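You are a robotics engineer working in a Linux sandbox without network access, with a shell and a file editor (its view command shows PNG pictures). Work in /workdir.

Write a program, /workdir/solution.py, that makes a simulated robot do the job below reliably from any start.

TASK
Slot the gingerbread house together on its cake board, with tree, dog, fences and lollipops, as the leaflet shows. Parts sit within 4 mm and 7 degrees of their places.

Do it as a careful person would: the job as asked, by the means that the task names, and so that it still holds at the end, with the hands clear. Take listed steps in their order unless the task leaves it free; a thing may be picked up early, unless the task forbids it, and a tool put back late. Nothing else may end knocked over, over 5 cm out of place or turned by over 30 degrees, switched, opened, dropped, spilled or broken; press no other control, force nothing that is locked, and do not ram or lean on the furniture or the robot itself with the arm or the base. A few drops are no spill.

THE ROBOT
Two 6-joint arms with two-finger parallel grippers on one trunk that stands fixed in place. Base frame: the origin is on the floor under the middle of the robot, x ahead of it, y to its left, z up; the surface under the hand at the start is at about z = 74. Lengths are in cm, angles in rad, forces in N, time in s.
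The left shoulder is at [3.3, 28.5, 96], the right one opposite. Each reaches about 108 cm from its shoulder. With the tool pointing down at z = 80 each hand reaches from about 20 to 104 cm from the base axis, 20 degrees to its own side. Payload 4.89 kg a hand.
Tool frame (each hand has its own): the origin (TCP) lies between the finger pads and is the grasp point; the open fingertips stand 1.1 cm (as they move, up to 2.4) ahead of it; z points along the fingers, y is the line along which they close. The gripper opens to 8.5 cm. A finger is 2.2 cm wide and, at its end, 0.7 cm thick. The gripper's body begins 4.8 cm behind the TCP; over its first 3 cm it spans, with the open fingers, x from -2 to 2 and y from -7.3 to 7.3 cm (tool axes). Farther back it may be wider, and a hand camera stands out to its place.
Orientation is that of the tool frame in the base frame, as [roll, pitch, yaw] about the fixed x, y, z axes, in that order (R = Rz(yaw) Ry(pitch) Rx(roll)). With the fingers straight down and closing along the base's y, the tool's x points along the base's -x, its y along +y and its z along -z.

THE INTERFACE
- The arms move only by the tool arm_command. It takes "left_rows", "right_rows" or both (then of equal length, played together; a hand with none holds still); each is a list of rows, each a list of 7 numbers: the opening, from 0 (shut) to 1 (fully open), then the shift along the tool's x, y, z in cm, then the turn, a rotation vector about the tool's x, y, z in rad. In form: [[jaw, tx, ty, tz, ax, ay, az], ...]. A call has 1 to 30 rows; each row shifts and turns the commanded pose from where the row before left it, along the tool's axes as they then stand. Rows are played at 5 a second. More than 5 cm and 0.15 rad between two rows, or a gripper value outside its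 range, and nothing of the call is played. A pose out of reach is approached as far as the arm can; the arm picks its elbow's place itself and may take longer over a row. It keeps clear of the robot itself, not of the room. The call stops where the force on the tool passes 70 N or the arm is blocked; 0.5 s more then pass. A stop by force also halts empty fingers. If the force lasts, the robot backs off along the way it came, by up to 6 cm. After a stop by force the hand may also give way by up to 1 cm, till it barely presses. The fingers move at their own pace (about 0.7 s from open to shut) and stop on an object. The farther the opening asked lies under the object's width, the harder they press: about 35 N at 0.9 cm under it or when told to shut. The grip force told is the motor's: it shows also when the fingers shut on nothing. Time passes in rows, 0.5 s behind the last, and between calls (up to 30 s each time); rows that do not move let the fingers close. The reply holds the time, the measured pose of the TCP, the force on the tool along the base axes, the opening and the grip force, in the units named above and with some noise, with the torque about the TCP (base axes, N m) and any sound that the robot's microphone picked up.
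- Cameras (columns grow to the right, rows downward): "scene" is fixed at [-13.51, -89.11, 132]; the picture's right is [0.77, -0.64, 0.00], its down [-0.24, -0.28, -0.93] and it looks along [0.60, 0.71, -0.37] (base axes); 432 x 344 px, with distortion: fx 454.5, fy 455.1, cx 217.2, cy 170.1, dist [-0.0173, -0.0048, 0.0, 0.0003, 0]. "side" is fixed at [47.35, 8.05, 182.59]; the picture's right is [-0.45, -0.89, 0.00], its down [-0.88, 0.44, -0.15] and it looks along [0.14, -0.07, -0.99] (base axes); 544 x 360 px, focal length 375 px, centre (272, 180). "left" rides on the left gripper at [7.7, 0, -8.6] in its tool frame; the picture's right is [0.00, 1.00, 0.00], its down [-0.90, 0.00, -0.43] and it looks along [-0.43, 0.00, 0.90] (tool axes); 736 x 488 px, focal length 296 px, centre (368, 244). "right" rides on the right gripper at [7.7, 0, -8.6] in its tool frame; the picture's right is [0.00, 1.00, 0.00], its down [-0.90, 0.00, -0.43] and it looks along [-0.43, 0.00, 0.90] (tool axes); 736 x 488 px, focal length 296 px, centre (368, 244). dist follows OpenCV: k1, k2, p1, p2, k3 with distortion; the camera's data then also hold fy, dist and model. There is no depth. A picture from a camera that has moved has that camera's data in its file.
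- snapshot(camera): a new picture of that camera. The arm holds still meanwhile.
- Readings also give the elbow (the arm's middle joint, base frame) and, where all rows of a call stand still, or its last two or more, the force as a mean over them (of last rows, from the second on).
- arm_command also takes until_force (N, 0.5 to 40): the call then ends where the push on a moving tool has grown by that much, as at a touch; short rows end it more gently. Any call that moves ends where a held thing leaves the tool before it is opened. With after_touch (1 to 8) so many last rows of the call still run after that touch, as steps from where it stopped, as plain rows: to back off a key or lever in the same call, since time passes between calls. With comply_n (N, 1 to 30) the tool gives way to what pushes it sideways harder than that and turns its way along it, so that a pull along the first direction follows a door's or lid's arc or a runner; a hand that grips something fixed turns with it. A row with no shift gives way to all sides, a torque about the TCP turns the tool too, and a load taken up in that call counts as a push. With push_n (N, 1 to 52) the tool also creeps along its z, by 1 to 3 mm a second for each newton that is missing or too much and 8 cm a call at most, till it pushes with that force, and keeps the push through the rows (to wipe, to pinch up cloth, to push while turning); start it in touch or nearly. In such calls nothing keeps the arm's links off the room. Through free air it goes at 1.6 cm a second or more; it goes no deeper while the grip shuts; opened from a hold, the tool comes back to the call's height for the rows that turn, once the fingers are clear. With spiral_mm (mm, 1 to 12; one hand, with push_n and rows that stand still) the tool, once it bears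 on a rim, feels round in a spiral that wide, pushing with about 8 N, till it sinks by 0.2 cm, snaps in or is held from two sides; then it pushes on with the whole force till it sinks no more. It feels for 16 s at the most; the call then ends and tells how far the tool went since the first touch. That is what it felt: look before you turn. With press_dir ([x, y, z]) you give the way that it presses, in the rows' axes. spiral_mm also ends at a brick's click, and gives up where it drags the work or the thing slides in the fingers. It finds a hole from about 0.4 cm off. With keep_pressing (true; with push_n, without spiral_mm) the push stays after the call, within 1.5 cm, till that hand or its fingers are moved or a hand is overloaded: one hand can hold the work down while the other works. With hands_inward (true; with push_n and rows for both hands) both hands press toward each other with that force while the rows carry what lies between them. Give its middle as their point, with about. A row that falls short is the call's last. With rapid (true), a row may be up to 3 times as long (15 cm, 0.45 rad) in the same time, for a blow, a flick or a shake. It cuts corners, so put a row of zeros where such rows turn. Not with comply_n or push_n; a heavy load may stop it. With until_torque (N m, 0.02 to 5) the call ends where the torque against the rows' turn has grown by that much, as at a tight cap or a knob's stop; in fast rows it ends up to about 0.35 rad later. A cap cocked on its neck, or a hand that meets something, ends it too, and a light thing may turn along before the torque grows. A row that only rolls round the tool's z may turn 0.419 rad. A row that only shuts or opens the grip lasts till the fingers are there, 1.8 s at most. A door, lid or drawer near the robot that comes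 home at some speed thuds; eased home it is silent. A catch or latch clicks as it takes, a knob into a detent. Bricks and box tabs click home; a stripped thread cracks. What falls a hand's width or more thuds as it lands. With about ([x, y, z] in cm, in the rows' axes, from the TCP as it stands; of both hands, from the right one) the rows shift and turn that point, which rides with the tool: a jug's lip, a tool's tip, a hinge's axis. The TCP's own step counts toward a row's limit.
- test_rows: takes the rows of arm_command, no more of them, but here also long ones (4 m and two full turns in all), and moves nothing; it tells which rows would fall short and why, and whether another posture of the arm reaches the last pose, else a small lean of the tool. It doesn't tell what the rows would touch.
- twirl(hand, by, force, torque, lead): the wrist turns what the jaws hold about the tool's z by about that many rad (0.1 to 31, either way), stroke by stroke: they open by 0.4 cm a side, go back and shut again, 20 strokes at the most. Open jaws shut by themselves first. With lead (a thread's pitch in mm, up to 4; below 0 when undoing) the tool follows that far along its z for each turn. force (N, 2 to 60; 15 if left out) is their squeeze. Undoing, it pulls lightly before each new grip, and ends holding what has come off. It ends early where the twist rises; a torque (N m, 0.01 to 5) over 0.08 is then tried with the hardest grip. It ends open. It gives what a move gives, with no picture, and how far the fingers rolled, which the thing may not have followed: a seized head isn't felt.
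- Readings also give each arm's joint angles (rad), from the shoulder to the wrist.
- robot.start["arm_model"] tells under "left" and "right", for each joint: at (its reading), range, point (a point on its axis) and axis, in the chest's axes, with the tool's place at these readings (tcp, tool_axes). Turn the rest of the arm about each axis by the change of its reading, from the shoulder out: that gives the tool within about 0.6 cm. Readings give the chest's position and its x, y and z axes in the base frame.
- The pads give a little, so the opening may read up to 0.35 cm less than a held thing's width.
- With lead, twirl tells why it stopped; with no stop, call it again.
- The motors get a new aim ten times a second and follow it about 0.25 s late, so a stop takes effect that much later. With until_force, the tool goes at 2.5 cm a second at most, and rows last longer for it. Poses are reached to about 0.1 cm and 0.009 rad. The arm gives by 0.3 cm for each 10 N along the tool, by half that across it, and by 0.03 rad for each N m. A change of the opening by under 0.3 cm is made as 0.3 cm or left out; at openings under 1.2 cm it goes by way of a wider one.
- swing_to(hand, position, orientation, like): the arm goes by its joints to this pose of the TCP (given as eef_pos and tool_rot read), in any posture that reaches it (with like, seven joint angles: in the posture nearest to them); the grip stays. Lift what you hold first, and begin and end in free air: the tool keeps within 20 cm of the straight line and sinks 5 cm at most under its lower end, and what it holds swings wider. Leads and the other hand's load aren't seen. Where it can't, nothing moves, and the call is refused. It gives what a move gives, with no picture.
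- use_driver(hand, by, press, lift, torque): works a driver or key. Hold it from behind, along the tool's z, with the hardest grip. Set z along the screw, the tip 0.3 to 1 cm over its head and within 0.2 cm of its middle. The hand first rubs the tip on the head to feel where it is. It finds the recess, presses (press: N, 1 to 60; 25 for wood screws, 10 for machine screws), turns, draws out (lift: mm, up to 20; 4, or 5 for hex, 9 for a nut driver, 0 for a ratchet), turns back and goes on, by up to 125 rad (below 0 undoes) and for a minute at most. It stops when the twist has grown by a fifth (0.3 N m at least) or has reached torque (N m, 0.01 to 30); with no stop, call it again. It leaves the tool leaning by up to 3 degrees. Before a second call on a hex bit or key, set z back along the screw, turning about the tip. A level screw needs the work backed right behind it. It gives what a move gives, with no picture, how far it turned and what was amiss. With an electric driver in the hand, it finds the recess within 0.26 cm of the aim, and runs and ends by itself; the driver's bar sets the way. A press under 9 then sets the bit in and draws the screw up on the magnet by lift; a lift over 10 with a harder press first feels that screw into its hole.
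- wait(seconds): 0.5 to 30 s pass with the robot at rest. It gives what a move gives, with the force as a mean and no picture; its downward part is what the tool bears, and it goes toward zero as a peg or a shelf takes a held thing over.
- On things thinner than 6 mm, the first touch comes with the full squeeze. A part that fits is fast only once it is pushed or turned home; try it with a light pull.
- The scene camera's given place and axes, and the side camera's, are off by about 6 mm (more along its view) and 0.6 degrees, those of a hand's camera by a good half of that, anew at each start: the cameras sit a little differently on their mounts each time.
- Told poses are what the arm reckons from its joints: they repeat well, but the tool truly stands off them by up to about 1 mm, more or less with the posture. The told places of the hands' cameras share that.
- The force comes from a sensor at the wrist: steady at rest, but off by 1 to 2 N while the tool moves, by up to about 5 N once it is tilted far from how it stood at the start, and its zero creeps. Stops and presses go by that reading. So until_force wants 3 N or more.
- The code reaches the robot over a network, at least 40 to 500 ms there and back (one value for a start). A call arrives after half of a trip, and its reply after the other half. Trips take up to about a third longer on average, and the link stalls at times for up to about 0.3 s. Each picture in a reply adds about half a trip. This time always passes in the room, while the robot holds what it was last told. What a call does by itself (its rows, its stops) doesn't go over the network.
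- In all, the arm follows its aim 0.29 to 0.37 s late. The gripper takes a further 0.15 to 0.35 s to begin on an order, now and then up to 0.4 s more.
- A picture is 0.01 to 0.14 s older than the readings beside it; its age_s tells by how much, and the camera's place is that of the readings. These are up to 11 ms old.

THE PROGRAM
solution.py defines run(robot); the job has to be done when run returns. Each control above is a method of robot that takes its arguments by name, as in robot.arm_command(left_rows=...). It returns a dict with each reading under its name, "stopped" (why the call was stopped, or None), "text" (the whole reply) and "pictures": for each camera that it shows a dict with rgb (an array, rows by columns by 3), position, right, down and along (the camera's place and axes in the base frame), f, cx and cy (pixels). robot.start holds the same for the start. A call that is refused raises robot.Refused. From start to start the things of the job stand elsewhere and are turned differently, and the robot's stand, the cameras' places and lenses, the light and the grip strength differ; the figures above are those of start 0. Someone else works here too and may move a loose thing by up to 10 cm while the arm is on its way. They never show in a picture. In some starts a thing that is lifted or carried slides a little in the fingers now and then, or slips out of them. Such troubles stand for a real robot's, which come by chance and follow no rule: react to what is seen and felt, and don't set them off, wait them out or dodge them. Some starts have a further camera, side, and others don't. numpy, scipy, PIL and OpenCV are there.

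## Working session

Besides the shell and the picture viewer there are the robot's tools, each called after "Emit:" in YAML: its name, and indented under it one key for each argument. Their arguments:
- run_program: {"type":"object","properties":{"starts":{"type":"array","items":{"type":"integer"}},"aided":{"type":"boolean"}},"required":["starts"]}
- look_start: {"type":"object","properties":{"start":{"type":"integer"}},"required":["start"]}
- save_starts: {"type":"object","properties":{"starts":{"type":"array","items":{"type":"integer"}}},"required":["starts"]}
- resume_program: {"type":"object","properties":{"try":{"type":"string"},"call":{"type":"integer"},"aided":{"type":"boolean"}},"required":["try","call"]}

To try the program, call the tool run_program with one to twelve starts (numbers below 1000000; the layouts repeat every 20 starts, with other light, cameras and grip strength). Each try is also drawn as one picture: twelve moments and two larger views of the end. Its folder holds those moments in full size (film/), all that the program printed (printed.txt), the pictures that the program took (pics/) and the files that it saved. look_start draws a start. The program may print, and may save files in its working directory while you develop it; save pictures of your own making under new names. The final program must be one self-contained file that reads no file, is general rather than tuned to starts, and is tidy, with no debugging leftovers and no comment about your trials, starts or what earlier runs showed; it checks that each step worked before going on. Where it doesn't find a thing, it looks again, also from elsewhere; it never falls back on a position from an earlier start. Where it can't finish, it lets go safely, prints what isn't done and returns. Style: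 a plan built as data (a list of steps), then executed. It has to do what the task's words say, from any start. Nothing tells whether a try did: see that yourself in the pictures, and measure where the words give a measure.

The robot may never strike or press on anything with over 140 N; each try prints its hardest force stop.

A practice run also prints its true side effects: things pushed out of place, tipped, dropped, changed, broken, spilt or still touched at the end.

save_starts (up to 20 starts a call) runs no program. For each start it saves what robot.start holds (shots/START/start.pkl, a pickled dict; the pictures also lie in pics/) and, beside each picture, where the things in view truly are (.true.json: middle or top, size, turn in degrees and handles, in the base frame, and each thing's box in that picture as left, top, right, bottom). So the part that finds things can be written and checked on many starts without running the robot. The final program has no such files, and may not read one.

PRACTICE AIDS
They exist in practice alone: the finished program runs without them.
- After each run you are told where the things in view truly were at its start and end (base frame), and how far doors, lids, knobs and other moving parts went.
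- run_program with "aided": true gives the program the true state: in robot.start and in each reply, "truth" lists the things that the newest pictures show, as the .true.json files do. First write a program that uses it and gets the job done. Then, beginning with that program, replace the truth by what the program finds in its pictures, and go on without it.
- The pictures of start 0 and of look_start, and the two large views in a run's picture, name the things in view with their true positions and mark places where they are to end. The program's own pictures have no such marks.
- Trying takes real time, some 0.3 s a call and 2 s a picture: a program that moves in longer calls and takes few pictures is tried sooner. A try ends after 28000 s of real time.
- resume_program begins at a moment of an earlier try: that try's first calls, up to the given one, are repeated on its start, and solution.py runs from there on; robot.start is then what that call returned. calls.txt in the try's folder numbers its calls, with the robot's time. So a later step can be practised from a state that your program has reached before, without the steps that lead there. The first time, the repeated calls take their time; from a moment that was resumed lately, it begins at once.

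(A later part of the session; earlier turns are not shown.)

```bash
cd /workdir && cat src/g_planner.py src/i_plan.py
```

```text
# ----------------------------------------------------- choosing the grips

HAND_OVER_COST = 5.0
RELAY_COST = 2.0
LIFT = 2.5 * Z


@dataclass(eq=False)
class Step:
    """A step of the leaflet: a part, its seat on the board, and how far from there and which way it first touches."""
    part: str
    seat: np.ndarray
    entry: float
    way: tuple = (0, 0, 1)


@dataclass(eq=False)
class Stance:
    """A hand on a part.  If the part rests at a place, `lift` takes it clear of there."""
    hand: str
    grip: Grip
    cost: float = 0.0
    place: np.ndarray = None
    lift: np.ndarray = None
    crowding: float = None
    opening: float = None

    @property
    def tool(self):
        return self.place @ self.grip.tool


def tightness(room, least):
    """What it costs to work with so little room."""
    return np.inf if room < least else 4 * max(0.6 - room, 0)


def hand_overs(chain):
    return [(a, b) for a, b in zip(chain, chain[1:]) if a.hand != b.hand and len(chain) < 4]


class Planner:
    """Chooses the hands and grips that take a part from where it is to its seat."""

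    def __init__(self, scene):
        self.scene, self.rig = scene, scene.rig
        self.failures = []

    def stances(self, grips, places, lift, hands=HANDS):
        """The stances within reach, cheapest first.  Those like one that has failed cost more."""
        options = []
        for grip, place in itertools.product(grips, places):
            tool = place @ grip.tool
            for hand in hands if tool[2, 2] < -0.3 else ():
                strain = self.rig.arms[hand].strain(tool, tool @ BACK, shift(lift) @ tool)
                if strain < np.inf:
                    strain += sum(1.5 for failed in self.failures if failed.hand == hand
                                  and max(np.divide(gap(failed.tool, tool), (3, 0.3))) < 1)
                    options.append(Stance(hand, grip, grip.cost + strain + 3 * (1 + tool[2, 2]), place, lift))
        return sorted(options, key=lambda stance: stance.cost)

    def crowding(self, part, stance):
        """What it costs that the hand has little room at a stance, on its way there and with the part lifted."""
        if stance.place is not None and stance.crowding is None:
            grip, tool, options = stance.grip, stance.tool, []
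            for opening, cost in ((grip.opening, 0), (grip.pinch.width + 0.6, 1.0)):
                sweep = [(between(tool, tool @ BACK, share), opening) for share in (0, 0.4, 1)]
                sweep += [(shift(share * stance.lift) @ tool, grip.pinch.width) for share in (0, 0.4, 1)]
                room = 0.6
                for place, width in sweep:
                    room = min(room, self.rig.hand_room(place, gripper(width), (), [part], 0.6)) if room > 0 else room
                fits = room > 0 and clearance(gripper(opening), grip.tool, part.solid, np.eye(4), 0.3) > 0.05
                options.append((cost + tightness(room, 0.04) if fits else np.inf, opening))
                if options[0][0] < 1 or room < -0.35:
                    break
            stance.crowding, stance.opening = min(options)
            if stance.crowding < np.inf and self.rig.arm_room(stance.hand, self.rig.arms[stance.hand].posture(tool)) < 1:
                stance.crowding = np.inf
        return stance.crowding or 0.0

    def way_out(self, part):
        """The least lift that takes a part at rest clear of what is around it."""
        up = part.pose[:3, 2] if part.pose[2, 2] > 0.75 and part.kind is not STICK_KIND else Z
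        for height in (2.5, 4, 6, 9):
            lifted = shift(height * up) @ part.pose
            if all(clearance(part.solid, lifted, body.solid, body.pose, 0.6) > 0.5
                   for body in self.rig.bodies if body.hand is None and body is not part):
                return height * up
        return 4 * up

    def way_in(self, step):
        return self.scene.board.pose[:3, :3] @ step.way

    def chain(self, part, step):
        """The cost and the stances of the best way from where a part is to its seat.

        Of two or three stances, the part is handed over where the hand changes.
        Of four, it is laid on the table at the second and taken up at the third.
        """
        grips = part.kind.grips
        if part.hand:
            starts, grips = [Stance(part.hand, part.grip)], [part.grip] + grips
        else:
            starts = self.stances(grips, [part.pose], self.way_out(part))
        seats = [self.scene.board.pose @ step.seat @ twist for twist in part.kind.alike]
        ends = self.stances([grip for grip in grips if grip.firm], seats, (step.entry + 1) * self.way_in(step))
        chains = [(a, b) for a in starts for b in ends if a.hand == b.hand and a.grip is b.grip]
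        best = self.cheapest(part, chains, (np.inf, None))
        if best[0] > HAND_OVER_COST + min((a.cost for a in starts), default=0) + min((b.cost for b in ends), default=0):
            starts, ends = self.roomy(part, starts), self.roomy(part, [b for b in ends if b.grip is not part.grip])
            if part.kind.loose:
                best = self.cheapest(part, self.relays(part, starts, ends), best)
            if best[1] is None or not part.kind.loose:
                best = self.cheapest(part, [(a, b) for a in starts for b in ends if a.hand != b.hand], best)
            if best[1] is None:
                middles = [grip for grip in part.kind.grips if grip.firm][::len(part.kind.grips) // 100 + 1]
                best = self.cheapest(part, [(a, Stance(other(a.hand), grip, grip.cost), b) for a in starts[:8]
                                            for b in ends[:8] if a.hand == b.hand for grip in middles], best)
        return best

    def roomy(self, part, stances):
        """The cheapest stances of each hand that have room."""
        chosen = []
        for stance in stances:
            if sum(s.hand == stance.hand for s in chosen) < 40 and self.crowding(part, stance) < np.inf:
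                chosen.append(stance)
        return chosen

    def cheapest(self, part, chains, best):
        def least_cost(chain):
            return (sum(stance.cost for stance in chain) + HAND_OVER_COST * len(hand_overs(chain))
                    + RELAY_COST * (len(chain) == 4))

        for chain in sorted(chains, key=least_cost):
            cost = least_cost(chain)
            if cost >= best[0]:
                break
            for stance in chain:
                cost += self.crowding(part, stance) if cost < best[0] else 0
            for a, b in hand_overs(chain):
                cost += grips_clash(a.grip, b.grip) if cost < best[0] else 0
            if cost < best[0] and all(self.meeting(part, a, b) is not None for a, b in hand_overs(chain)):
                best = cost, chain
        return best

    def relays(self, part, starts, ends):
        """Chains that lay the part on a bare spot of the table and take it up again in another grip."""
        def few(stances):
            ranked = sorted(stances, key=lambda stance: stance.cost + (stance.crowding or 0))
            return [stance for hand in HANDS for stance in [s for s in ranked if s.hand == hand][:8]]

        def legs(stances, place):
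            pairs = [(a, b) for a in stances for b in self.stances([a.grip], [place], LIFT, [a.hand])]
            return sorted(pairs, key=lambda pair: pair[0].cost + pair[1].cost)[:3]

        starts, ends, chains = few(starts), few(ends), []
        ups = sorted(part.kind.lying, key=lambda up: -up @ self.rig.where(part)[2, :3])[:2]
        for (point, risk), up, yaw in itertools.product(self.open_spots(part, 8), ups, YAWS[::3]):
            lying = yaw @ inverse(axes(X if abs(up[1]) > 0.5 else Y, up))
            place = arranged(part.solid, lying[None], point * (1, 1, 0))[0]
            takes = legs(ends, place)
            if takes and self.rig.hand_room(shift(LIFT) @ place, part.solid, (), [part], 1.6) > 1.5:
                chains += [(a, replace(down, cost=down.cost + risk), taken, b)
                           for a, down in legs(starts, place) for b, taken in takes]
        return chains

    def meeting(self, part, giver, taker):
        """A pose of the part at which one hand can take it from the other, low over bare table if it may be."""
        rig, grips = self.rig, {giver.hand: giver.grip, taker.hand: taker.grip}
        left, right = (grips[hand].tool for hand in HANDS)
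        middle = axes(right[:3, 2] - left[:3, 2], -(left + right)[:3, 2], (left + right)[:3, 3] / 2)
        options = []
        for (point, risk), height, yaw, lean in itertools.product(self.open_spots(part, 12), (10, 15, 21, 27),
                                                                  (0, 25, -25), (0, -25)):
            place = shift(point + height * Z) @ turn(yaw * DEG * Z) @ turn(lean * DEG * Y) @ inverse(middle)
            strains = [rig.arms[hand].strain(place @ grip.tool, place @ grip.tool @ BACK) for hand, grip in grips.items()]
            options.append((risk + 0.1 * height + sum(strains), place))
        for cost, place in sorted(options, key=lambda option: option[0])[:60]:
            if cost == np.inf:
                break
            postures = {hand: rig.arms[hand].posture(place @ grip.tool) for hand, grip in grips.items()}
            if rig.links_room("left", postures["left"], postures["right"])[0] > ROOM and all(
                    rig.arm_room(hand, postures[hand]) > 2
                    and rig.hand_room(place @ grip.tool, gripper(grip.opening), [(part.solid, inverse(grip.tool))],
                                      [part], ROOM + 0.5) > ROOM + 0.4 for hand, grip in grips.items()):
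                return place
        return None

    def open_spots(self, part, count):
        """Points of the table, well apart, each with a measure of how near it is to other things or to the edge."""
        points = np.array([(x, y, TABLE) for x in range(36, 91, 3) for y in range(-45, 46, 3)], float)
        room = np.min([body.solid.distance(carry(inverse(body.pose), points + 0.5 * Z), 12).clip(0, 12)
                       for body in self.rig.bodies if body.hand is None and body is not part], 0)
        risks = 0.2 * (12 - room) + 0.4 * np.array([max(10 - self.scene.inland(point), 0) for point in points])
        spots = []
        for k in np.argsort(risks + 0.03 * np.linalg.norm(points[:, :2] - (52, 0), axis=1)):
            if len(spots) < count and all(np.linalg.norm(points[k] - point) > 7 for point, _ in spots):
                spots.append((points[k], risks[k]))
        return spots


@functools.lru_cache(None)
def grips_clash(first, second):
    """What it costs to have one hand at each of two grips of a part."""
    if not -0.8 < first.tool[:3, 2] @ second.tool[:3, 2] < 0.6:
        return np.inf
    return tightness(min(clearance(gripper(first.opening), first.tool @ a, gripper(second.opening), second.tool @ b, 0.7)
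                         for a, b in ((np.eye(4), np.eye(4)), (BACK, np.eye(4)), (np.eye(4), BACK))), 0.25)


# --------------------------------------------------------------- the plan

def standing(x, y, depth=SLOT_DEPTH, yaw=0):
    return shift(x, y, -depth) @ turn(yaw * DEG * Z)


def roof_step(side):
    seat = shift(HOUSE_X + side * 3.61, HOUSE_Y, 10.675 - SLOT_DEPTH) @ turn(side * PITCH * Y)
    return Step("roof panel", seat, 1.3, tuple(seat[:3, 2]))


HOUSE_Y = (FRONT_Y + BACK_Y) / 2
PLAN = [
    Step("door gable", standing(HOUSE_X, FRONT_Y), SLOT_DEPTH),
    Step("window gable", standing(HOUSE_X, BACK_Y), SLOT_DEPTH),
    Step("wall", standing(HOUSE_X + 5.6, HOUSE_Y, 0, 90), 8.3),
    Step("wall", standing(HOUSE_X - 5.6, HOUSE_Y, 0, 90), 8.3),
    roof_step(1),
    roof_step(-1),
    Step("peppermint stick", shift(HOUSE_X, HOUSE_Y, 14.21 - SLOT_DEPTH), 0.8),
    Step("forked tree half", standing(-10.5, 5.2), SLOT_DEPTH),
    Step("pointed tree half", standing(-10.5, 5.2, 0, 90), 7.0),
    Step("dog", standing(-7.5, -2.2), SLOT_DEPTH),
    Step("fence", standing(-5.0, -8.2), SLOT_DEPTH),
    Step("fence", standing(-11.8, -8.2), SLOT_DEPTH),
    Step("red lollipop", standing(*BOARD_HOLES[0]), SLOT_DEPTH),
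    Step("yellow lollipop", standing(*BOARD_HOLES[1]), SLOT_DEPTH),
]


def run(robot):
    builder = Builder(robot, PLAN)
    try:
        builder.build()
    except (Trouble, robot.Refused) as trouble:
        print(f"Stopping: {trouble}")
    builder.finish()
    undone = [step.part for step in builder.undone()]
    print("Not done: " + ", ".join(undone) if undone else "The gingerbread house is finished.")
```

```bash
cd /workdir && cat src/h_builder.py
```

```text
# --------------------------------------------------------------- building

ATTEMPTS = 8
TOUCH = 1.6
STRIDE = 0.3
TOLERANCE = (0.3, 5.5 * DEG)
ACROSS = [(0, y) for y in (0, 0.05, -0.05, 0.1, -0.1, 0.025, -0.025, 0.15, -0.15, 0.075, -0.075)]
AROUND = [(0, 0)] + [(r * np.cos(a), r * np.sin(a)) for r in (0.12, 0.25) for a in np.arange(5) * 0.8 * np.pi + 5 * r]


class Builder:
    """Carries out the steps of a plan and checks each."""

    def __init__(self, robot, plan):
        self.plan = plan
        self.rig = Rig(robot)
        self.scene = Scene(self.rig)
        self.planner = Planner(self.scene)

    def undone(self):
        return [step for step in self.plan if not any(part.step is step for part in self.scene.parts)]

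    def build(self):
        self.scene.survey()
        for _ in range(3):
            for step in self.undone():
                self.carry_out(step)
            self.inspect()
            if not self.undone():
                break

    def carry_out(self, step):
        for _ in range(ATTEMPTS):
            try:
                part = self.part_for(step)
                if part.hand is None:
                    self.pick_up(part, step)
                self.deliver(part, step)
                if part.step:
                    return self.check(part)
            except Trouble as trouble:
                print(f"{step.part}: {trouble}")
                self.recover(trouble)
        raise Trouble(f"the {step.part} can't be set in")

    def part_for(self, step):
        """Of two parts that are alike, the one that leaves the easier work in all."""
        free = [part for part in self.scene.parts if part.name == step.part and part.step is None]
        steps = [step] + [later for later in self.undone() if later.part == step.part and later is not step]

        def cost(parts):
            return sum(min(self.planner.chain(*pair)[0], 50) if self.scene.knows(pair[0]) else 50
                       for pair in zip(parts, steps))

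        free = [part for part in free if part.hand] or free
        return free[0] if len(free) == 1 else min(itertools.permutations(free), key=cost)[0]

    def stances(self, part, step):
        _, chain = self.planner.chain(part, step)
        if chain is None:
            raise Trouble(f"no grip takes the {part.name} to its seat")
        return chain

    @contextlib.contextmanager
    def trying(self, stance):
        """If what is done at a stance fails, others are preferred from then on."""
        try:
            yield
        except Trouble:
            self.planner.failures.append(stance)
            raise

    # gripping

    def holds(self, part):
        """Whether a part is in the fingers: by their force or, where that is too small to tell, by sight."""
        rig = self.rig
        return rig.grip_force(part.hand) > 1.5 or self.scene.shows(rig.view(part.hand), part)

    def pinch(self, hand, pinch, opening):
        """Closes the fingers lightly.  They don't stop at just the same width each time, so a slack grip is made anew."""
        rig = self.rig
        idle = min(rig.grip_force(hand), 0.6)
        for attempt in range(8):
            rig.set_opening(hand, pinch.width - pinch.under)
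            if rig.grip_force(hand) - idle > pinch.force * (1 - 0.06 * attempt):
                return True
            rig.set_opening(hand, opening)
        return False

    def grasp(self, hand, part, grip, goal, opening):
        """Feels its way to a grip from just behind it and closes the fingers; backs off again if that goes wrong."""
        rig, start = self.rig, self.rig.aim[hand]
        if not rig.line(hand, goal, 0.5, rest=2, until_force=4):
            short = gap(rig.tool(hand), goal)[0]
            rig.line(hand, start if short > 0.35 else rig.tool(hand) @ shift(0, 0, -0.15), 1.0)
            if short > 0.35:
                raise Trouble(f"the {hand} hand met something on its way to the {part.name}")
        if not self.pinch(hand, grip.pinch, opening):
            self.let_go(hand, opening)
            raise Trouble(f"the {hand} hand didn't get hold of the {part.name}")

    def let_go(self, hand, opening):
        rig = self.rig
        rig.set_opening(hand, opening)
        rig.line(hand, rig.aim[hand] @ BACK, 0.8)

    def pick_up(self, part, step):
        rig, scene = self.rig, self.scene
        scene.locate(part)
        stance = self.stances(part, step)[0]
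        hand, grip = stance.hand, stance.grip
        with self.trying(stance):
            rig.make_way(hand, [stance.tool, shift(stance.lift) @ stance.tool], stance.opening)
            rig.travel(hand, stance.tool @ BACK, stance.opening)
            if scene.has_moved([rig.view(hand)], part):
                raise Trouble(f"the {part.name} isn't where it was")
            self.grasp(hand, part, grip, stance.tool, stance.opening)
            part.take(hand, grip)
            if not rig.line(hand, shift(stance.lift) @ rig.aim[hand], 0.6, rest=2) or not self.holds(part):
                raise Trouble(f"the {part.name} didn't come up")

    def hand_over(self, part, giver, taker):
        rig, scene = self.rig, self.scene
        rig.travel(giver.hand, self.planner.meeting(part, giver, taker) @ giver.grip.tool)
        scene.gauge([rig.view(giver.hand)] + scene.looks_at(part, 2), part)
        if grips_clash(part.grip, taker.grip) == np.inf:
            raise Trouble(f"the {part.name} has slid in the fingers")
        rig.travel(taker.hand, rig.where(part) @ taker.grip.tool @ BACK, taker.grip.opening)
        self.grasp(taker.hand, part, taker.grip, rig.where(part) @ taker.grip.tool, taker.grip.opening)
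        given = part.grip
        part.take(taker.hand, taker.grip)
        self.let_go(giver.hand, given.opening)
        rig.park(giver.hand)
        if not self.holds(part):
            raise Trouble(f"the {part.name} was lost between the hands")

    # setting down and setting in

    def deliver(self, part, step):
        """Takes a held part to its seat, by way of the other hand if need be, or lays it down for another grip."""
        for _ in range(6):
            chain = self.stances(part, step)
            if chain[0].hand != chain[1].hand:
                self.hand_over(part, *chain[:2])
                continue
            with self.trying(chain[1]):
                if self.lay_down(part, chain[1]) if len(chain) == 4 else self.set_in(part, step, chain[1]):
                    return
        raise Trouble(f"the {part.name} doesn't stay still in the fingers")

    def lay_down(self, part, stance):
        """Lays a held part on the table.  Returns False if it sits otherwise in the fingers than was thought."""
        rig, hand = self.rig, part.hand
        rig.travel(hand, shift(stance.lift) @ stance.tool)
        self.scene.gauge(self.scene.looks_at(part, 2) + [rig.view(hand)], part)
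        if max(np.divide(gap(part.grip.tool, stance.grip.tool), (1, 10 * DEG))) > 1:
            return False
        rig.make_way(hand, [stance.tool, stance.tool @ BACK], stance.opening)
        rig.line(hand, shift(0.08 * Z) @ stance.place @ part.grip.tool, 0.4, rest=2, until_force=3)
        part.leave(stance.place)
        self.let_go(hand, stance.opening)
        return True

    def set_in(self, part, step, stance):
        """Sets a held part in its seat.  Returns False if it sits otherwise in the fingers than was thought."""
        rig, scene, hand = self.rig, self.scene, part.hand
        seat, way = inverse(scene.board.pose) @ stance.place, self.planner.way_in(step)
        below = carry(stance.place, part.solid.middle * (1, 1, 0))
        rig.travel(hand, shift(stance.lift) @ stance.tool, ways=[way])
        scene.gauge(scene.looks_at(part, 2, also=below) + [rig.view(hand)], part, board=True)
        goal = scene.board.pose @ seat @ part.grip.tool
        if max(np.divide(gap(goal, stance.tool), (0.5, 4 * DEG))) > 1:
            return False
        rig.make_way(hand, [goal, goal @ BACK], stance.opening)
        try:
            self.lower(part, step, goal)
            scene.gauge(scene.looks_at(part, 1) + [rig.view(hand)], part)
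            miss = rig.where(part)[:3, 3] - (scene.board.pose @ seat)[:3, 3]
            if miss @ way > 0.5 * min(step.entry, 1.4) or np.linalg.norm(np.cross(miss, way)) > 0.4:
                raise Trouble(f"the {part.name} hasn't gone home")
        except Trouble:
            rise = step.entry + 1 - (rig.aim[hand] - goal)[:3, 3] @ way
            rig.make_way(hand, [shift(rise * way) @ rig.aim[hand]], stance.opening)
            rig.line(hand, shift(rise * way) @ rig.aim[hand], 0.5, rest=2)
            raise
        rig.make_way(hand, [goal @ BACK], stance.opening)
        part.leave(scene.board.pose @ seat)
        part.step = step
        self.let_go(hand, stance.opening)
        return True

    def lower(self, part, step, goal):
        """Lowers a part into its seat in short strides, and where it meets something tries a little to the side.

        The grip is so light that a part would slide in it before a moving hand felt the push; so the hand feels at rest.
        """
        rig, hand, way = self.rig, part.hand, self.planner.way_in(step)
        foot = carry(part.pose, part.solid.skin[part.solid.skin[:, 2] < 1])
        sideways = (goal @ part.pose)[:3, :2]
        level, zero = step.entry + 0.15, None
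        for offset in ACROSS if step.entry == SLOT_DEPTH and not part.kind.loose else AROUND:
            order = rig.home_in(hand, shift(level * way + sideways @ offset) @ goal, way, foot)
            zero, top = rig.force(hand) if zero is None else zero, level
            while level > -0.2:
                rig.line(hand, shift((level - STRIDE - top) * way) @ order, 0.2, rest=4)
                if (rig.force(hand) - zero) @ way > TOUCH:
                    break
                level -= STRIDE
            if level < STRIDE + 0.05:
                return
            level += 0.1 * (level < step.entry)
        raise Trouble(f"the {part.name} doesn't go in")

    # checking

    def is_seated(self, views, part):
        """Whether the views show a part in its seat; None if they show too little of it."""
        seat = part.pose
        match = self.scene.adjust(views, part, 0.3)
        distance, angle = gap(part.pose, seat)
        part.pose = seat
        if match.expected < 25:
            return None
        return match.share > 0.45 and distance < TOLERANCE[0] and angle < TOLERANCE[1]

    def check(self, part, views=()):
        """Looks at a part that should be in its seat, from up to four sides; if it isn't, its step counts as undone."""
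        views = list(views)
        for count in (2, 3, 4):
            while len(views) < count and (view := self.scene.look_at(part, earlier=views)):
                views.append(view)
            self.scene.adjust(views, self.scene.board, 0.2)
            if self.is_seated(views, part):
                return
        part.step = None
        raise Trouble(f"the {part.name} isn't in its seat")

    def inspect(self):
        """Checks the finished work once more."""
        views = self.scene.looks_at(self.scene.board, 4)
        self.scene.adjust(views, self.scene.board, 0.2)
        for part in self.scene.riders(self.scene.board):
            if not self.is_seated(views, part):
                try:
                    self.check(part)
                except Trouble as trouble:
                    print(trouble)

    # mishaps

    def recover(self, trouble):
        """Takes note of what has left the fingers or been moved."""
        rig = self.rig
        for part in self.scene.parts:
            if part.hand:
                rig.play(part.hand, [], rest=4)
                if not self.holds(part):
                    print(f"the {part.name} has left the fingers")
                    part.leave(rig.where(part))
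                    self.scene.forget(part)
        if isinstance(trouble, Moved):
            with contextlib.suppress(Trouble):
                self.scene.hunt(trouble.body)

    def put_down(self, part):
        """Lowers a held part to a bare spot of the table and lets go of it there."""
        rig, hand = self.rig, part.hand
        for point, _ in self.planner.open_spots(part, 12):
            with contextlib.suppress(Trouble):
                rig.travel(hand, shift(point + 16 * Z) @ DOWN)
                break
        rig.line(hand, shift((TABLE - rig.tool(hand)[2, 3]) * Z) @ rig.aim[hand], 0.5, until_force=4)
        grip = part.grip
        part.leave(rig.where(part))
        self.let_go(hand, grip.opening)

    def finish(self):
        """Lets go of anything still held and takes the hands clear."""
        for part in self.scene.parts:
            if part.hand:
                self.put_down(part)
        for hand in HANDS + HANDS[:1]:
            self.rig.park(hand)
```

```bash
cd /workdir && cat src/f_scene.py src/e_kit.py
```

```text
# --------------------------------------------------------- finding things

OVERVIEWS = [((98, 16), 56, 48), ((88, 26), 44, 70), ((68, 24), 44, 82), ((52, 26), 42, 88)]
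SECOND_OVERVIEWS = [((92, 38), 48, 58), ((80, 4), 46, 62), ((66, 42), 40, 75), ((56, 8), 40, 80)]
SURROUNDINGS = Solid([Prism([circle(0, 0, 12)], 0, 0.1, "table"), Prism([circle(0, 0, 22, 4)], 0, 0.1)], 4)
ARM_PLAY = doubt((0.07, 0.07, 0.07, 0.001, 0.001, 0.001))
GOOD_SHARE = 0.55


class Scene:
    """Finds the things on the table and keeps their poses up to date."""

    def __init__(self, rig):
        self.rig = rig
        self.board, self.leaflet = Body(BOARD, None, "cake board"), Body(LEAFLET, None, "leaflet")
        self.racks, self.parts = new_kit()
        self.table = None

    def knows(self, body):
        return body in self.rig.bodies

    def note(self, body):
        self.rig.bodies += [] if self.knows(body) else [body]

    def forget(self, body):
        self.rig.bodies = [known for known in self.rig.bodies if known is not body]

    def inland(self, point):
        """How far a point is from the table's edge, seen from above."""
        return cv2.pointPolygonTest(self.table, (float(point[0]), float(point[1])), True)

    def riders(self, body):
        """The parts that stand in a rack or on the board."""
        return [part for part in self.parts if part.rack is body or (body is self.board and part.step)]

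    def put(self, body, place, before=None):
        """Gives a body a new pose; its riders go along."""
        before = body.pose if before is None else before
        for part in self.riders(body):
            part.pose = place @ (part.slot if part.pose is None else inverse(before) @ part.pose)
        body.pose = place

    # taking pictures

    def overview(self, stations):
        """Pictures of the whole table from high up, the hands mirroring each other."""
        rig, views = self.rig, []
        for ((x, y), distance, dip), (hand, side) in itertools.product(stations, zip(HANDS, (1, -1))):
            with contextlib.suppress(Trouble):
                if not rig.held(hand):
                    target = np.array([x, side * y, TABLE])
                    rig.travel(hand, rig.viewpoint(hand, target, distance, 0, dip * DEG), FULL_OPENING)
                    views.append(rig.view(hand))
        return views

    def look_at(self, body, hands=HANDS, earlier=(), also=None):
        """A picture of a body from where much of it shows and the earlier ones weren't taken; None if there is none."""
        rig, place = self.rig, self.rig.where(body)
        prism = body.solid.shown[0]
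        middle = carry(place, body.solid.middle)
        target = middle if also is None else (middle + also) / 2
        options = []
        for hand, farther, angle, dip, roll in itertools.product([hand for hand in hands if not rig.held(hand)],
                                                                 (0, 6, 14), range(0, 360, 24), (30, 50, 70), (0, np.pi)):
            distance = 17 + 0.45 * body.solid.radius + farther
            tool = rig.viewpoint(hand, target, distance, angle * DEG, dip * DEG, roll)
            along = unit(target - carry(tool, rig.nominal[hand][:3, 3]))
            novelty = np.prod([min(1, 0.05 + np.linalg.norm(unit(target - view.camera[:3, 3]) - along)) for view in earlier])
            worth = novelty * np.sqrt(prism.seen_area(along @ place[:3, :3])) / distance / (1 + rig.arms[hand].strain(tool))
            if worth > 0 and tool[2, 3] > rig.floor + 3:
                options.append((worth, hand, tool))
        points, ranked = carry(place, body.solid.skin[::len(body.solid.skin) // 40 + 1]), []
        for worth, hand, tool in sorted(options, key=lambda option: -option[0]):
            if len(ranked) >= 5 and worth < sorted(option[0] for option in ranked)[-2]:
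                break
            if rig.is_clear(hand, rig.arms[hand].posture(tool), gripper(FULL_OPENING, filled=True)):
                view = rig.view_from(hand, tool, FULL_OPENING)
                run, _ = view.cast(points - view.camera[:3, 3], [b for b in rig.bodies if b is not body] + view.grippers())
                ranked.append((worth * np.mean((run > 0.97) & view.framed(view.project(points))) ** 2, hand, tool))
        for _, hand, tool in sorted(ranked, key=lambda option: -option[0])[:5]:
            path = rig.route(hand, tool, FULL_OPENING)
            if path and rig.follow(hand, path, tool, FULL_OPENING):
                return rig.view(hand)
        return None

    def looks_at(self, body, count, hands=HANDS, also=None):
        views = []
        for _ in range(count):
            views += filter(None, [self.look_at(body, hands, views, also)])
        return views

    # fitting

    def adjust(self, views, body, size, reaches=(6, 3, 2)):
        """Fits a body at rest that may be off by about this many cm, and returns the match."""
        before, angle = body.pose, min(size / body.solid.radius * 1.5, 0.3)
        sizes = (size, size, size, angle, angle, angle) if isinstance(body, Part) else (size, size, 0.05, 0.002, 0.002, angle)
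        match = fit(views, {body: body.level_doubt(*sizes)}, self.rig.bodies, reaches, {view: ARM_PLAY for view in views})
        self.put(body, body.pose, before)
        return match[body]

    def lay_flat(self, views, part, match):
        """Takes a part to lie flat on what is under it if the views bear that out as well as its fitted pose."""
        fitted = part.pose
        ups = [up for up in part.kind.lying if up @ fitted[2, :3] > 0.75]
        if part.kind is STICK_KIND:
            ups = [unit(fitted[2, :3] * (1, 0, 1))] if abs(fitted[2, 1]) < 0.15 else []
        for up, floor in itertools.product(ups, TABLE + np.array([0, RACK_TOP, BOARD_TOP])):
            tipped = fitted[:3, :3] @ up
            flat = about(part.middle, unit(np.cross(tipped, Z)) * np.arccos(min(tipped[2], 1))) @ fitted
            drop = floor - carry(flat, part.solid.outline)[:, 2].min()
            if abs(drop) < 0.5:
                part.pose = shift(drop * Z) @ flat
                weights = {part: part.level_doubt(0.3, 0.3, 0.02, 0.002, 0.002, 0.1)}
                found = fit(views, weights, self.rig.bodies, (4, 2), {view: ARM_PLAY for view in views})[part]
                if found.share > match.share - 0.07:
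                    return found
                part.pose = fitted
        return match

    def choose(self, views, body, guesses, size):
        """Fits the body from each guess and keeps the best; tells whether that is good enough."""
        results, before = [], body.pose
        for guess in guesses:
            self.put(body, guess)
            for view in views:
                view.error = np.eye(4)
            match = self.adjust(views, body, size, (10, 6, 3, 2) if size > 0.5 else (6, 3, 2))
            if isinstance(body, Part):
                match = self.lay_flat(views, body, match)
            results.append((match.found * match.share * (match.share > GOOD_SHARE), body.pose))
        worth, best = max(results, key=lambda result: result[0], default=(0, None))
        if worth > 12:
            self.put(body, best)
            self.note(body)
        elif before is not None:
            self.put(body, before)
        elif isinstance(body, Part):
            body.pose = None
        return worth > 12

    def candidates(self, views, solid, level):
        clues = [Clues(view, self.rig.bodies, {prism.tone for prism in solid.shown}) for view in views]
        return search(clues, solid, self.table, level) if views else []

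    def find_part(self, views, part):
        """Looks for a part in its slot of the rack, then anywhere."""
        self.forget(part)
        if self.knows(part.rack):
            slots = [part.rack.pose @ part.slot @ flip for flip in (np.eye(4), HALF_TURN)[:3 - len(part.kind.alike)]]
            if self.choose(views, part, slots, 0.4):
                return True
        found = self.choose(views, part, self.candidates(views, part.solid, False), 0.6)
        part.rack = None if found else part.rack
        return found

    def find_holder(self, views, body):
        """Searches the views for a rack or the board, with what stands in it."""
        riders = self.riders(body)
        for thing in [body] + riders:
            self.forget(thing)
        places = [part.slot if body is not self.board else part.step.seat for part in riders]
        loads = [prism.moved(place[:3, 3]) for part, place in zip(riders, places) if place[0, 0] > 0.99
                 for prism in part.solid.shown]
        guesses = self.candidates(views, Solid(body.solid.prisms + loads, 2), True)[:3]
        if body is self.board:
            guesses = [guess @ flip for guess in guesses[:2] for flip in (np.eye(4), HALF_TURN)]
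        self.rig.bodies += riders
        if guesses and (body is not self.board and self.choose(views, body, guesses[:1], 1.0)
                        or self.choose(views, body, guesses, 1.0)):
            return True
        for part in riders:
            self.forget(part)
        return False

    def tell_gables_apart(self, views):
        """The door gable has a red sweet under its peak where the window gable has none."""
        def redness(gable):
            spots = np.array([(x, side * THICK / 2, 9.6 + z) for side in (1, -1) for x in (-0.2, 0.2) for z in (-0.2, 0.2)])
            seen = []
            for view in views:
                points = carry(gable.pose, spots)
                run, _ = view.cast(points - view.camera[:3, 3], self.rig.bodies + view.grippers())
                pixels = view.project(points)
                seen += list(likeness(sample(view.shade, pixels[None]), "red")[0, (run > 0.99) & view.framed(pixels)])
            return np.mean(seen) if seen else np.nan

        door, window = ([part for part in self.parts if part.name == name][0] for name in ("door gable", "window gable"))
        if self.knows(door) and self.knows(window) and redness(window) > redness(door) + 0.2:
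            door.name, window.name = window.name, door.name

    # the first survey

    def survey(self):
        """Finds the table, the board and the leaflet, measures how the cameras sit, then finds the rest."""
        rig = self.rig
        views = [rig.view(hand, rig.robot.start["pictures"][hand]) for hand in HANDS]
        for hand in HANDS:
            rig.line(hand, shift(max(106 - rig.aim[hand][2, 3], 0) * Z) @ rig.aim[hand])
        with rig.keeping_high():
            for stations in (OVERVIEWS, SECOND_OVERVIEWS):
                views += self.overview(stations)
                if self.find_board(views):
                    break
            else:
                raise Trouble("the cake board wasn't found")
            self.find_leaflet(views)
            self.calibrate(views)
        for rack in self.racks:
            self.find_holder(views, rack)
        for part in self.parts:
            self.find_part(views, part)
        self.tell_gables_apart(views)

    def find_board(self, views):
        """Fits the board together with the cameras' places, which are only roughly known so far."""
        mounts, results = self.rig.mounts, []
        for hand in HANDS:
            mounts[hand].balance([view.rgb for view in views if view.hand == hand])
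        self.table = table_outline(views)
        for guess in self.candidates(views, BOARD, True)[:2] if self.table is not None else ():
            for flip in (np.eye(4), HALF_TURN):
                self.board.pose = guess @ flip
                match = self.fit_cameras(views, (16, 12, 8, 4, 2))
                results.append((match.share, self.board.pose, [mounts[hand].pose for hand in HANDS]))
                for hand in HANDS:
                    mounts[hand].pose = self.rig.nominal[hand]
        best = max(results, key=lambda result: result[0], default=[0])
        if best[0] > GOOD_SHARE:
            _, self.board.pose, (mounts["left"].pose, mounts["right"].pose) = best
            self.note(self.board)
        return self.knows(self.board)

    def find_leaflet(self, views):
        """Fits the sheet's edges; its stand, which is white as well, may have drawn the guesses back."""
        sheet, results = Body(SHEET, None), []
        for guess, forward in itertools.product(self.candidates(views, SHEET, True)[:3], (0, -3, -6, 3)):
            sheet.pose = guess @ shift(forward * X)
            weights = {sheet: sheet.level_doubt(3, 3, 0.05, 0.002, 0.002, 0.1)}
            results.append((fit(views, weights, [self.board], (24, 16, 8, 4, 2))[sheet].found, sheet.pose))
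        if results:
            self.leaflet.pose = max(results, key=lambda result: result[0])[1]
            self.note(self.leaflet)

    def fit_cameras(self, views, reaches, loose_views=None):
        mounts = {mount: doubt((0.4, 0.4, 0.4, 0.008, 0.008, 0.008)) for mount in self.rig.mounts.values()}
        weights = {self.board: doubt((1, 1, 0.03, 0.001, 0.001, 0.05))}
        return fit(views, weights, [], reaches, loose_views, mounts)[self.board]

    def calibrate(self, views):
        """Adds views of the board from all round and fits the cameras' places to them."""
        for hand in HANDS:
            self.rig.park(other(hand))
            views += self.looks_at(self.board, 5, [hand])
        self.fit_cameras(views, (8, 4, 2))
        for mount in self.rig.mounts.values():
            mount.margin = 0.15
        self.fit_cameras(views, (3, 2), {view: doubt((0.04, 0.04, 0.04, 0.0005, 0.0005, 0.0005)) for view in views})

    # keeping track

    def hunt(self, body):
        """Searches for a thing that isn't where it was: round that place first, then over the whole table."""
        rig, views = self.rig, []
        near = None if body.pose is None else Body(SURROUNDINGS, shift(*body.middle[:2], TABLE + 3))
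        with rig.keeping_high():
            for stations in (None, OVERVIEWS, SECOND_OVERVIEWS)[near is None:]:
                views += self.overview(stations) if stations else self.looks_at(near, 4)
                for holder in [self.board] + self.racks:
                    if holder is body or not self.knows(holder) or self.has_moved(views, holder):
                        self.find_holder(views, holder)
                if self.find_part(views, body) if isinstance(body, Part) else self.knows(body):
                    return
        raise Trouble(f"the {body.name} wasn't found")

    def has_moved(self, views, body, by=0.4):
        """Whether the views show that a body at rest isn't where it was; its noted pose stays."""
        before = body.pose
        match = self.adjust(views, body, 0.3)
        moved = np.linalg.norm(carry(before, body.solid.middle) - body.middle) > by
        self.put(body, before)
        return match.expected >= 20 and (moved or match.share < 0.4)

    def locate(self, part):
        """Measures the pose of a part at rest from close by."""
        for _ in range(3):
            if self.knows(part):
                views = self.looks_at(part, 2)
                if self.knows(part.rack) and not self.has_moved(views, part.rack):
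                    self.adjust(views, part.rack, 0.2)
                guesses = [part.pose @ twist for twist in part.kind.twists]
                if self.choose(views, part, guesses, 0.5):
                    return
            self.hunt(part)
        raise Trouble(f"the {part.name} can't be made out")

    def shows(self, view, part):
        """Whether the part's colour shows in the view where the part is taken to be."""
        prism = part.solid.shown[0]
        points = carry(view.where(part), prism.filling)
        pixels = view.project(points)
        run, _ = view.cast(points - view.camera[:3, 3], view.grippers())
        seen = likeness(sample(view.shade, pixels[None]), prism.tone)[0, (run > 0.97) & view.framed(pixels)]
        return len(seen) == 0 or seen.mean() > 0.2

    def gauge(self, views, part, board=False):
        """Measures how a part sits in the fingers and, if asked, where the board is from that hand."""
        loose = {view: ARM_PLAY / 4 for view in views if view.hand != part.hand}
        if board and self.has_moved(views, self.board, 0.8):
            raise Moved(self.board)
        before, results = part.pose, []

        def attempt(guess, squash, favour):
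            part.pose, part.squash = guess, squash
            match = fit(views, {part: part.grip.play()}, self.rig.bodies, (12, 8, 4, 2))[part]
            results.append((match.found * match.share * favour, match.share, part.pose, squash))
            return max(results, key=lambda result: result[0])[1:]

        share, guess, squash = attempt(before, part.squash, 1.3)
        for slip in SLIPS if share < 0.65 else ():
            share, guess, squash = attempt(slip @ before, squash, 1)
        favour = 1.3 if guess is results[0][2] else 1
        for squash in part.grip.pinch.squashes[1:]:
            attempt(guess, squash, favour)
        _, share, part.pose, part.squash = max(results, key=lambda result: result[0])
        if share < 0.4:
            part.pose = before
            raise Trouble(f"the {part.name} can't be made out in the fingers")
        if board:
            before = self.board.pose
            free = {part: part.grip.play(), self.board: doubt((0.2, 0.2, 0.1, 0.001, 0.001, 0.02))}
            fit(views, free, self.rig.bodies, (6, 3, 2), loose)
            self.put(self.board, self.board.pose, before)
        part.grip = replace(part.grip, tool=inverse(part.pose))


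SLIPS = [shift(x, 0, z) @ about(1.3 * Z, angle * DEG * Y) for angle in (0, 12, -12, 26, -26)
         for x, z in ((0, 0), (0, 0.9), (0, -0.9), (0.9, 0), (-0.9, 0))][1:]


class Moved(Trouble):
    """A thing isn't where it was."""

    def __init__(self, body):
        super().__init__(f"the {body.name} isn't where it was")
        self.body = body


# ---------------------------------------------------- the parts and grips

HALF_TURN = turn(np.pi * Z)
BACK = shift(0, 0, -4.5)


@dataclass
class Pinch:
    """A width between the pads, how far under it the fingers are ordered and the force that this should give.

    The parts are soft and keep a dent, so the fingers are never told to shut on them.
    `squashes` are the shares of its size that a part may have in this pinch, the likeliest first.
    """
    width: float
    under: float
    force: float
    squashes: tuple = (1.0,)


FACES = Pinch(THICK, 0.08, 3.6)
KNOB = Pinch(2.0, 0.18, 3.4, (0.96, 0.98, 0.97, 0.95, 0.94, 0.93))
ROD = Pinch(1.4, 0.18, 3.0, (0.96,))
RIM = Pinch(3.0, 0.1, 1.2, (0.985,))


@dataclass(eq=False)
class Grip:
    """A way to hold a part: the tool's pose in the part's frame.  A firm grip will do to set the part in."""
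    tool: np.ndarray
    pinch: Pinch
    cost: float
    flat: bool
    firm: bool

    @property
    def opening(self):
        return min(self.pinch.width + 1.2, FULL_OPENING)

    def play(self):
        """The doubt of the held part's pose: it can slide along the pads and turn between them."""
        rocking = 0.01 if self.flat else 0.1
        return doubt((0.4, 0.04, 0.4, rocking, 0.12, rocking), self.tool @ shift(0, 0, 1.3))


def leaning(tilts):
    """Each tilt to either side, with the hand camera on either side."""
    return itertools.product(sorted({*tilts, *np.negative(tilts)}), (np.eye(4), HALF_TURN))


def pad_grips(centre, approach, cost, tilts=(0, 12, 25, 38), closing=Y, pinch=FACES):
    """Grips with the ends of the pads round this centre."""
    back = shift(0, 0, 1.05 - fingertip(pinch.width))
    return [Grip(axes(closing, approach, centre) @ turn(tilt * DEG * Y) @ back @ flip,
                 pinch, cost + (tilt / 30) ** 2, pinch is FACES, True) for tilt, flip in leaning(tilts)]


def tip_grips(deepest, approach, closing, pinch, cost, tilts=(0, 15, 30), firm=True, easy_tilt=25):
    """Grips with the fingertips on a low thing; however they lean, they go no deeper than this point."""
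    grips = []
    for tilt, flip in leaning(tilts):
        inset = 0.5 - abs(tilt) / 200
        grips.append(Grip(axes(closing, approach, deepest) @ shift(0, 0, -inset * np.sin(abs(tilt) * DEG))
                          @ turn(tilt * DEG * Y) @ shift((1.1 - inset) * np.sign(tilt), 0, -fingertip(pinch.width))
                          @ flip, pinch, cost + (tilt / easy_tilt) ** 2, False, firm))
    return grips


def edge_grips(x, z, angle, width, cost=0.0):
    """Grips across two edges of a plate that lies on either face."""
    closing, pinch = np.cos(angle * DEG) * X + np.sin(angle * DEG) * Z, Pinch(width, 0.15, 2.5)
    return [grip for side in (1, -1)
            for grip in tip_grips((x, side * 0.22, z), side * Y, closing, pinch, 1.5 + cost, (0, 15), False)]


def plate_grips(*spots):
    """Grips from the top at the first spot (x, z), and at a cost at the others and their mirror images."""
    (x, z), *others = spots
    return pad_grips((x, 0, z), -Z, 0) + [grip for x, z in others for side in (1, -1)
                                           for grip in pad_grips((side * x, 0, z), -Z, 0.7)]


def side_grips(x, z):
    return [grip for side in (1, -1) for grip in pad_grips((side * x, 0, z), -side * X, 2.5, (0, 25))]


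def heading(angle):
    return np.cos(angle * DEG) * X + np.sin(angle * DEG) * Y


@dataclass(eq=False)
class Kind:
    """A shape of part: its grips, the turns that leave it the same and the axes that may be up when it lies.

    A loose part comes lying on the table.  `twists` are turns of it that pictures hardly tell apart.
    """
    solid: Solid
    grips: list
    alike: tuple = (np.eye(4), HALF_TURN)
    lying: tuple = (Y, -Y)
    twists: tuple = (np.eye(4),)
    loose: bool = False


GABLE_KIND = Kind(GABLE, plate_grips((0, 10.95), (2.0, 9.6)) + side_grips(5.6, 3.5)
                  + edge_grips(4.22, 11.55, -35, 1.2) + edge_grips(-4.22, 11.55, 35, 1.2))
WALL_KIND = Kind(WALL, plate_grips((0, 5.55), (1.8, 5.55), (3.8, 5.6)) + side_grips(4.4, 5.0)
                 + edge_grips(0, 3.5, 90, 7.0) + edge_grips(2.1, 3.5, 90, 7.0, 0.5) + edge_grips(-2.1, 3.5, 90, 7.0, 0.5))
FORKED_KIND = Kind(FORKED_HALF, plate_grips((0, 5.45), (1.2, 4.0)) + side_grips(1.7, 2.6) + edge_grips(0, 1.2, 0, 6.4))
POINTED_KIND = Kind(POINTED_HALF, plate_grips((0, 8.2), (1.8, 4.0)) + side_grips(1.9, 2.0) + edge_grips(0, 0.4, 0, 6.4))
DOG_KIND = Kind(DOG, plate_grips((-0.3, 3.5), (1.3, 3.6)) + side_grips(1.5, 3.4) + edge_grips(0, 0.9, 0, 5.6)
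                + edge_grips(0.45, 2.2, 90, 4.4, 0.5), alike=(np.eye(4),))
FENCE_KIND = Kind(FENCE, plate_grips((0, 2.95), (1.6, 3.0)) + side_grips(1.7, 2.8) + edge_grips(0, 1.4, 0, 5.6)
                  + edge_grips(0, 2.25, 90, 4.5, 0.5))
ROOF_KIND = Kind(ROOF, [grip for angle in range(0, 180, 30) for grip in tip_grips(
    (0, 0, THICK + 0.2), -Z, heading(90 + angle), KNOB, 0.8 * abs(np.cos(angle * DEG)), (0, 15, 30, 45))]
    + [grip for x, y in ((3.2, 0), (-3.2, 0), (0, 5.6), (0, -5.6))
       for grip in pad_grips((x, y, THICK / 2), -unit(np.array([x, y, 0])), 4.0, (0, 30), Z)],
    lying=(Z,), loose=True)
ROLLS = [turn(angle * DEG * Y) for angle in range(0, 360, 30)]
STICK_KIND = Kind(STICK, [grip for y in (0, 2, -2, 3.8, -3.8) for roll in ROLLS
                          for grip in tip_grips(y * Y + 0.42 * roll[:3, 2], roll[:3, 2], roll[:3, 0], ROD, abs(y) / 4)],
                  alike=tuple(flip @ roll for flip in (np.eye(4), HALF_TURN) for roll in ROLLS),
                  lying=tuple(roll[:3, 2] for roll in ROLLS), loose=True)


def lollipop_kind(tone):
    """A lollipop is held across its head, and the hand leans so that it can set upright what it took lying."""
    head, grips = LOLLIPOP_HEAD * Z, []
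    for angle in (0, 20, -20, 40, -40):
        across, _, up = turn(angle * DEG * Y)[:3, :3].T
        grips += pad_grips(head + 0.2 * up, -up, abs(angle) / 40, (0, 20, 40), across, RIM)
        for side in (Y, -Y):
            grips += tip_grips(head + 0.37 * side, side, across, RIM, abs(angle) / 40, (0, 25, 36, 45, 54), True, 60)
    return Kind(lollipop(tone), grips, twists=tuple(turn(angle * DEG * Z) for angle in (0, 30, -30, 90)), loose=True)


@dataclass(eq=False)
class Part(Body):
    """A part of the kit: packed in a rack or loose at first, then in a grip, at last in its seat on the board."""
    kind: Kind = None
    rack: Body = None
    slot: np.ndarray = None
    grip: Grip = None
    step: "Step" = None

    def take(self, hand, grip):
        self.hand, self.grip, self.rack = hand, grip, None
        self.pose, self.squash = inverse(grip.tool), grip.pinch.squashes[0]

    def leave(self, place):
        self.hand, self.grip, self.pose, self.squash = None, None, place, 1.0


def new_kit():
    """The two racks and all the parts, as the kit comes packed."""
    house, garden = Body(HOUSE_RACK, None, "house rack"), Body(GARDEN_RACK, None, "garden rack")
    contents = [("door gable", GABLE_KIND, house, 0, 2.5), ("window gable", GABLE_KIND, house, 0, 7.5),
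                ("wall", WALL_KIND, house, 0, -2.5), ("wall", WALL_KIND, house, 0, -7.5),
                ("forked tree half", FORKED_KIND, garden, -3.9, 4), ("pointed tree half", POINTED_KIND, garden, 3.9, 4),
                ("dog", DOG_KIND, garden, 0, 0), ("fence", FENCE_KIND, garden, -3.9, -4),
                ("fence", FENCE_KIND, garden, 3.9, -4)]
    loose = [("roof panel", ROOF_KIND), ("roof panel", ROOF_KIND), ("red lollipop", lollipop_kind("red")),
             ("yellow lollipop", lollipop_kind("yellow")), ("peppermint stick", STICK_KIND)]
    return [garden, house], (
        [Part(kind.solid, None, name, None, kind, rack, shift(x, y, -RACK_DEPTH)) for name, kind, rack, x, y in contents]
        + [Part(kind.solid, None, name, None, kind) for name, kind in loose])
```

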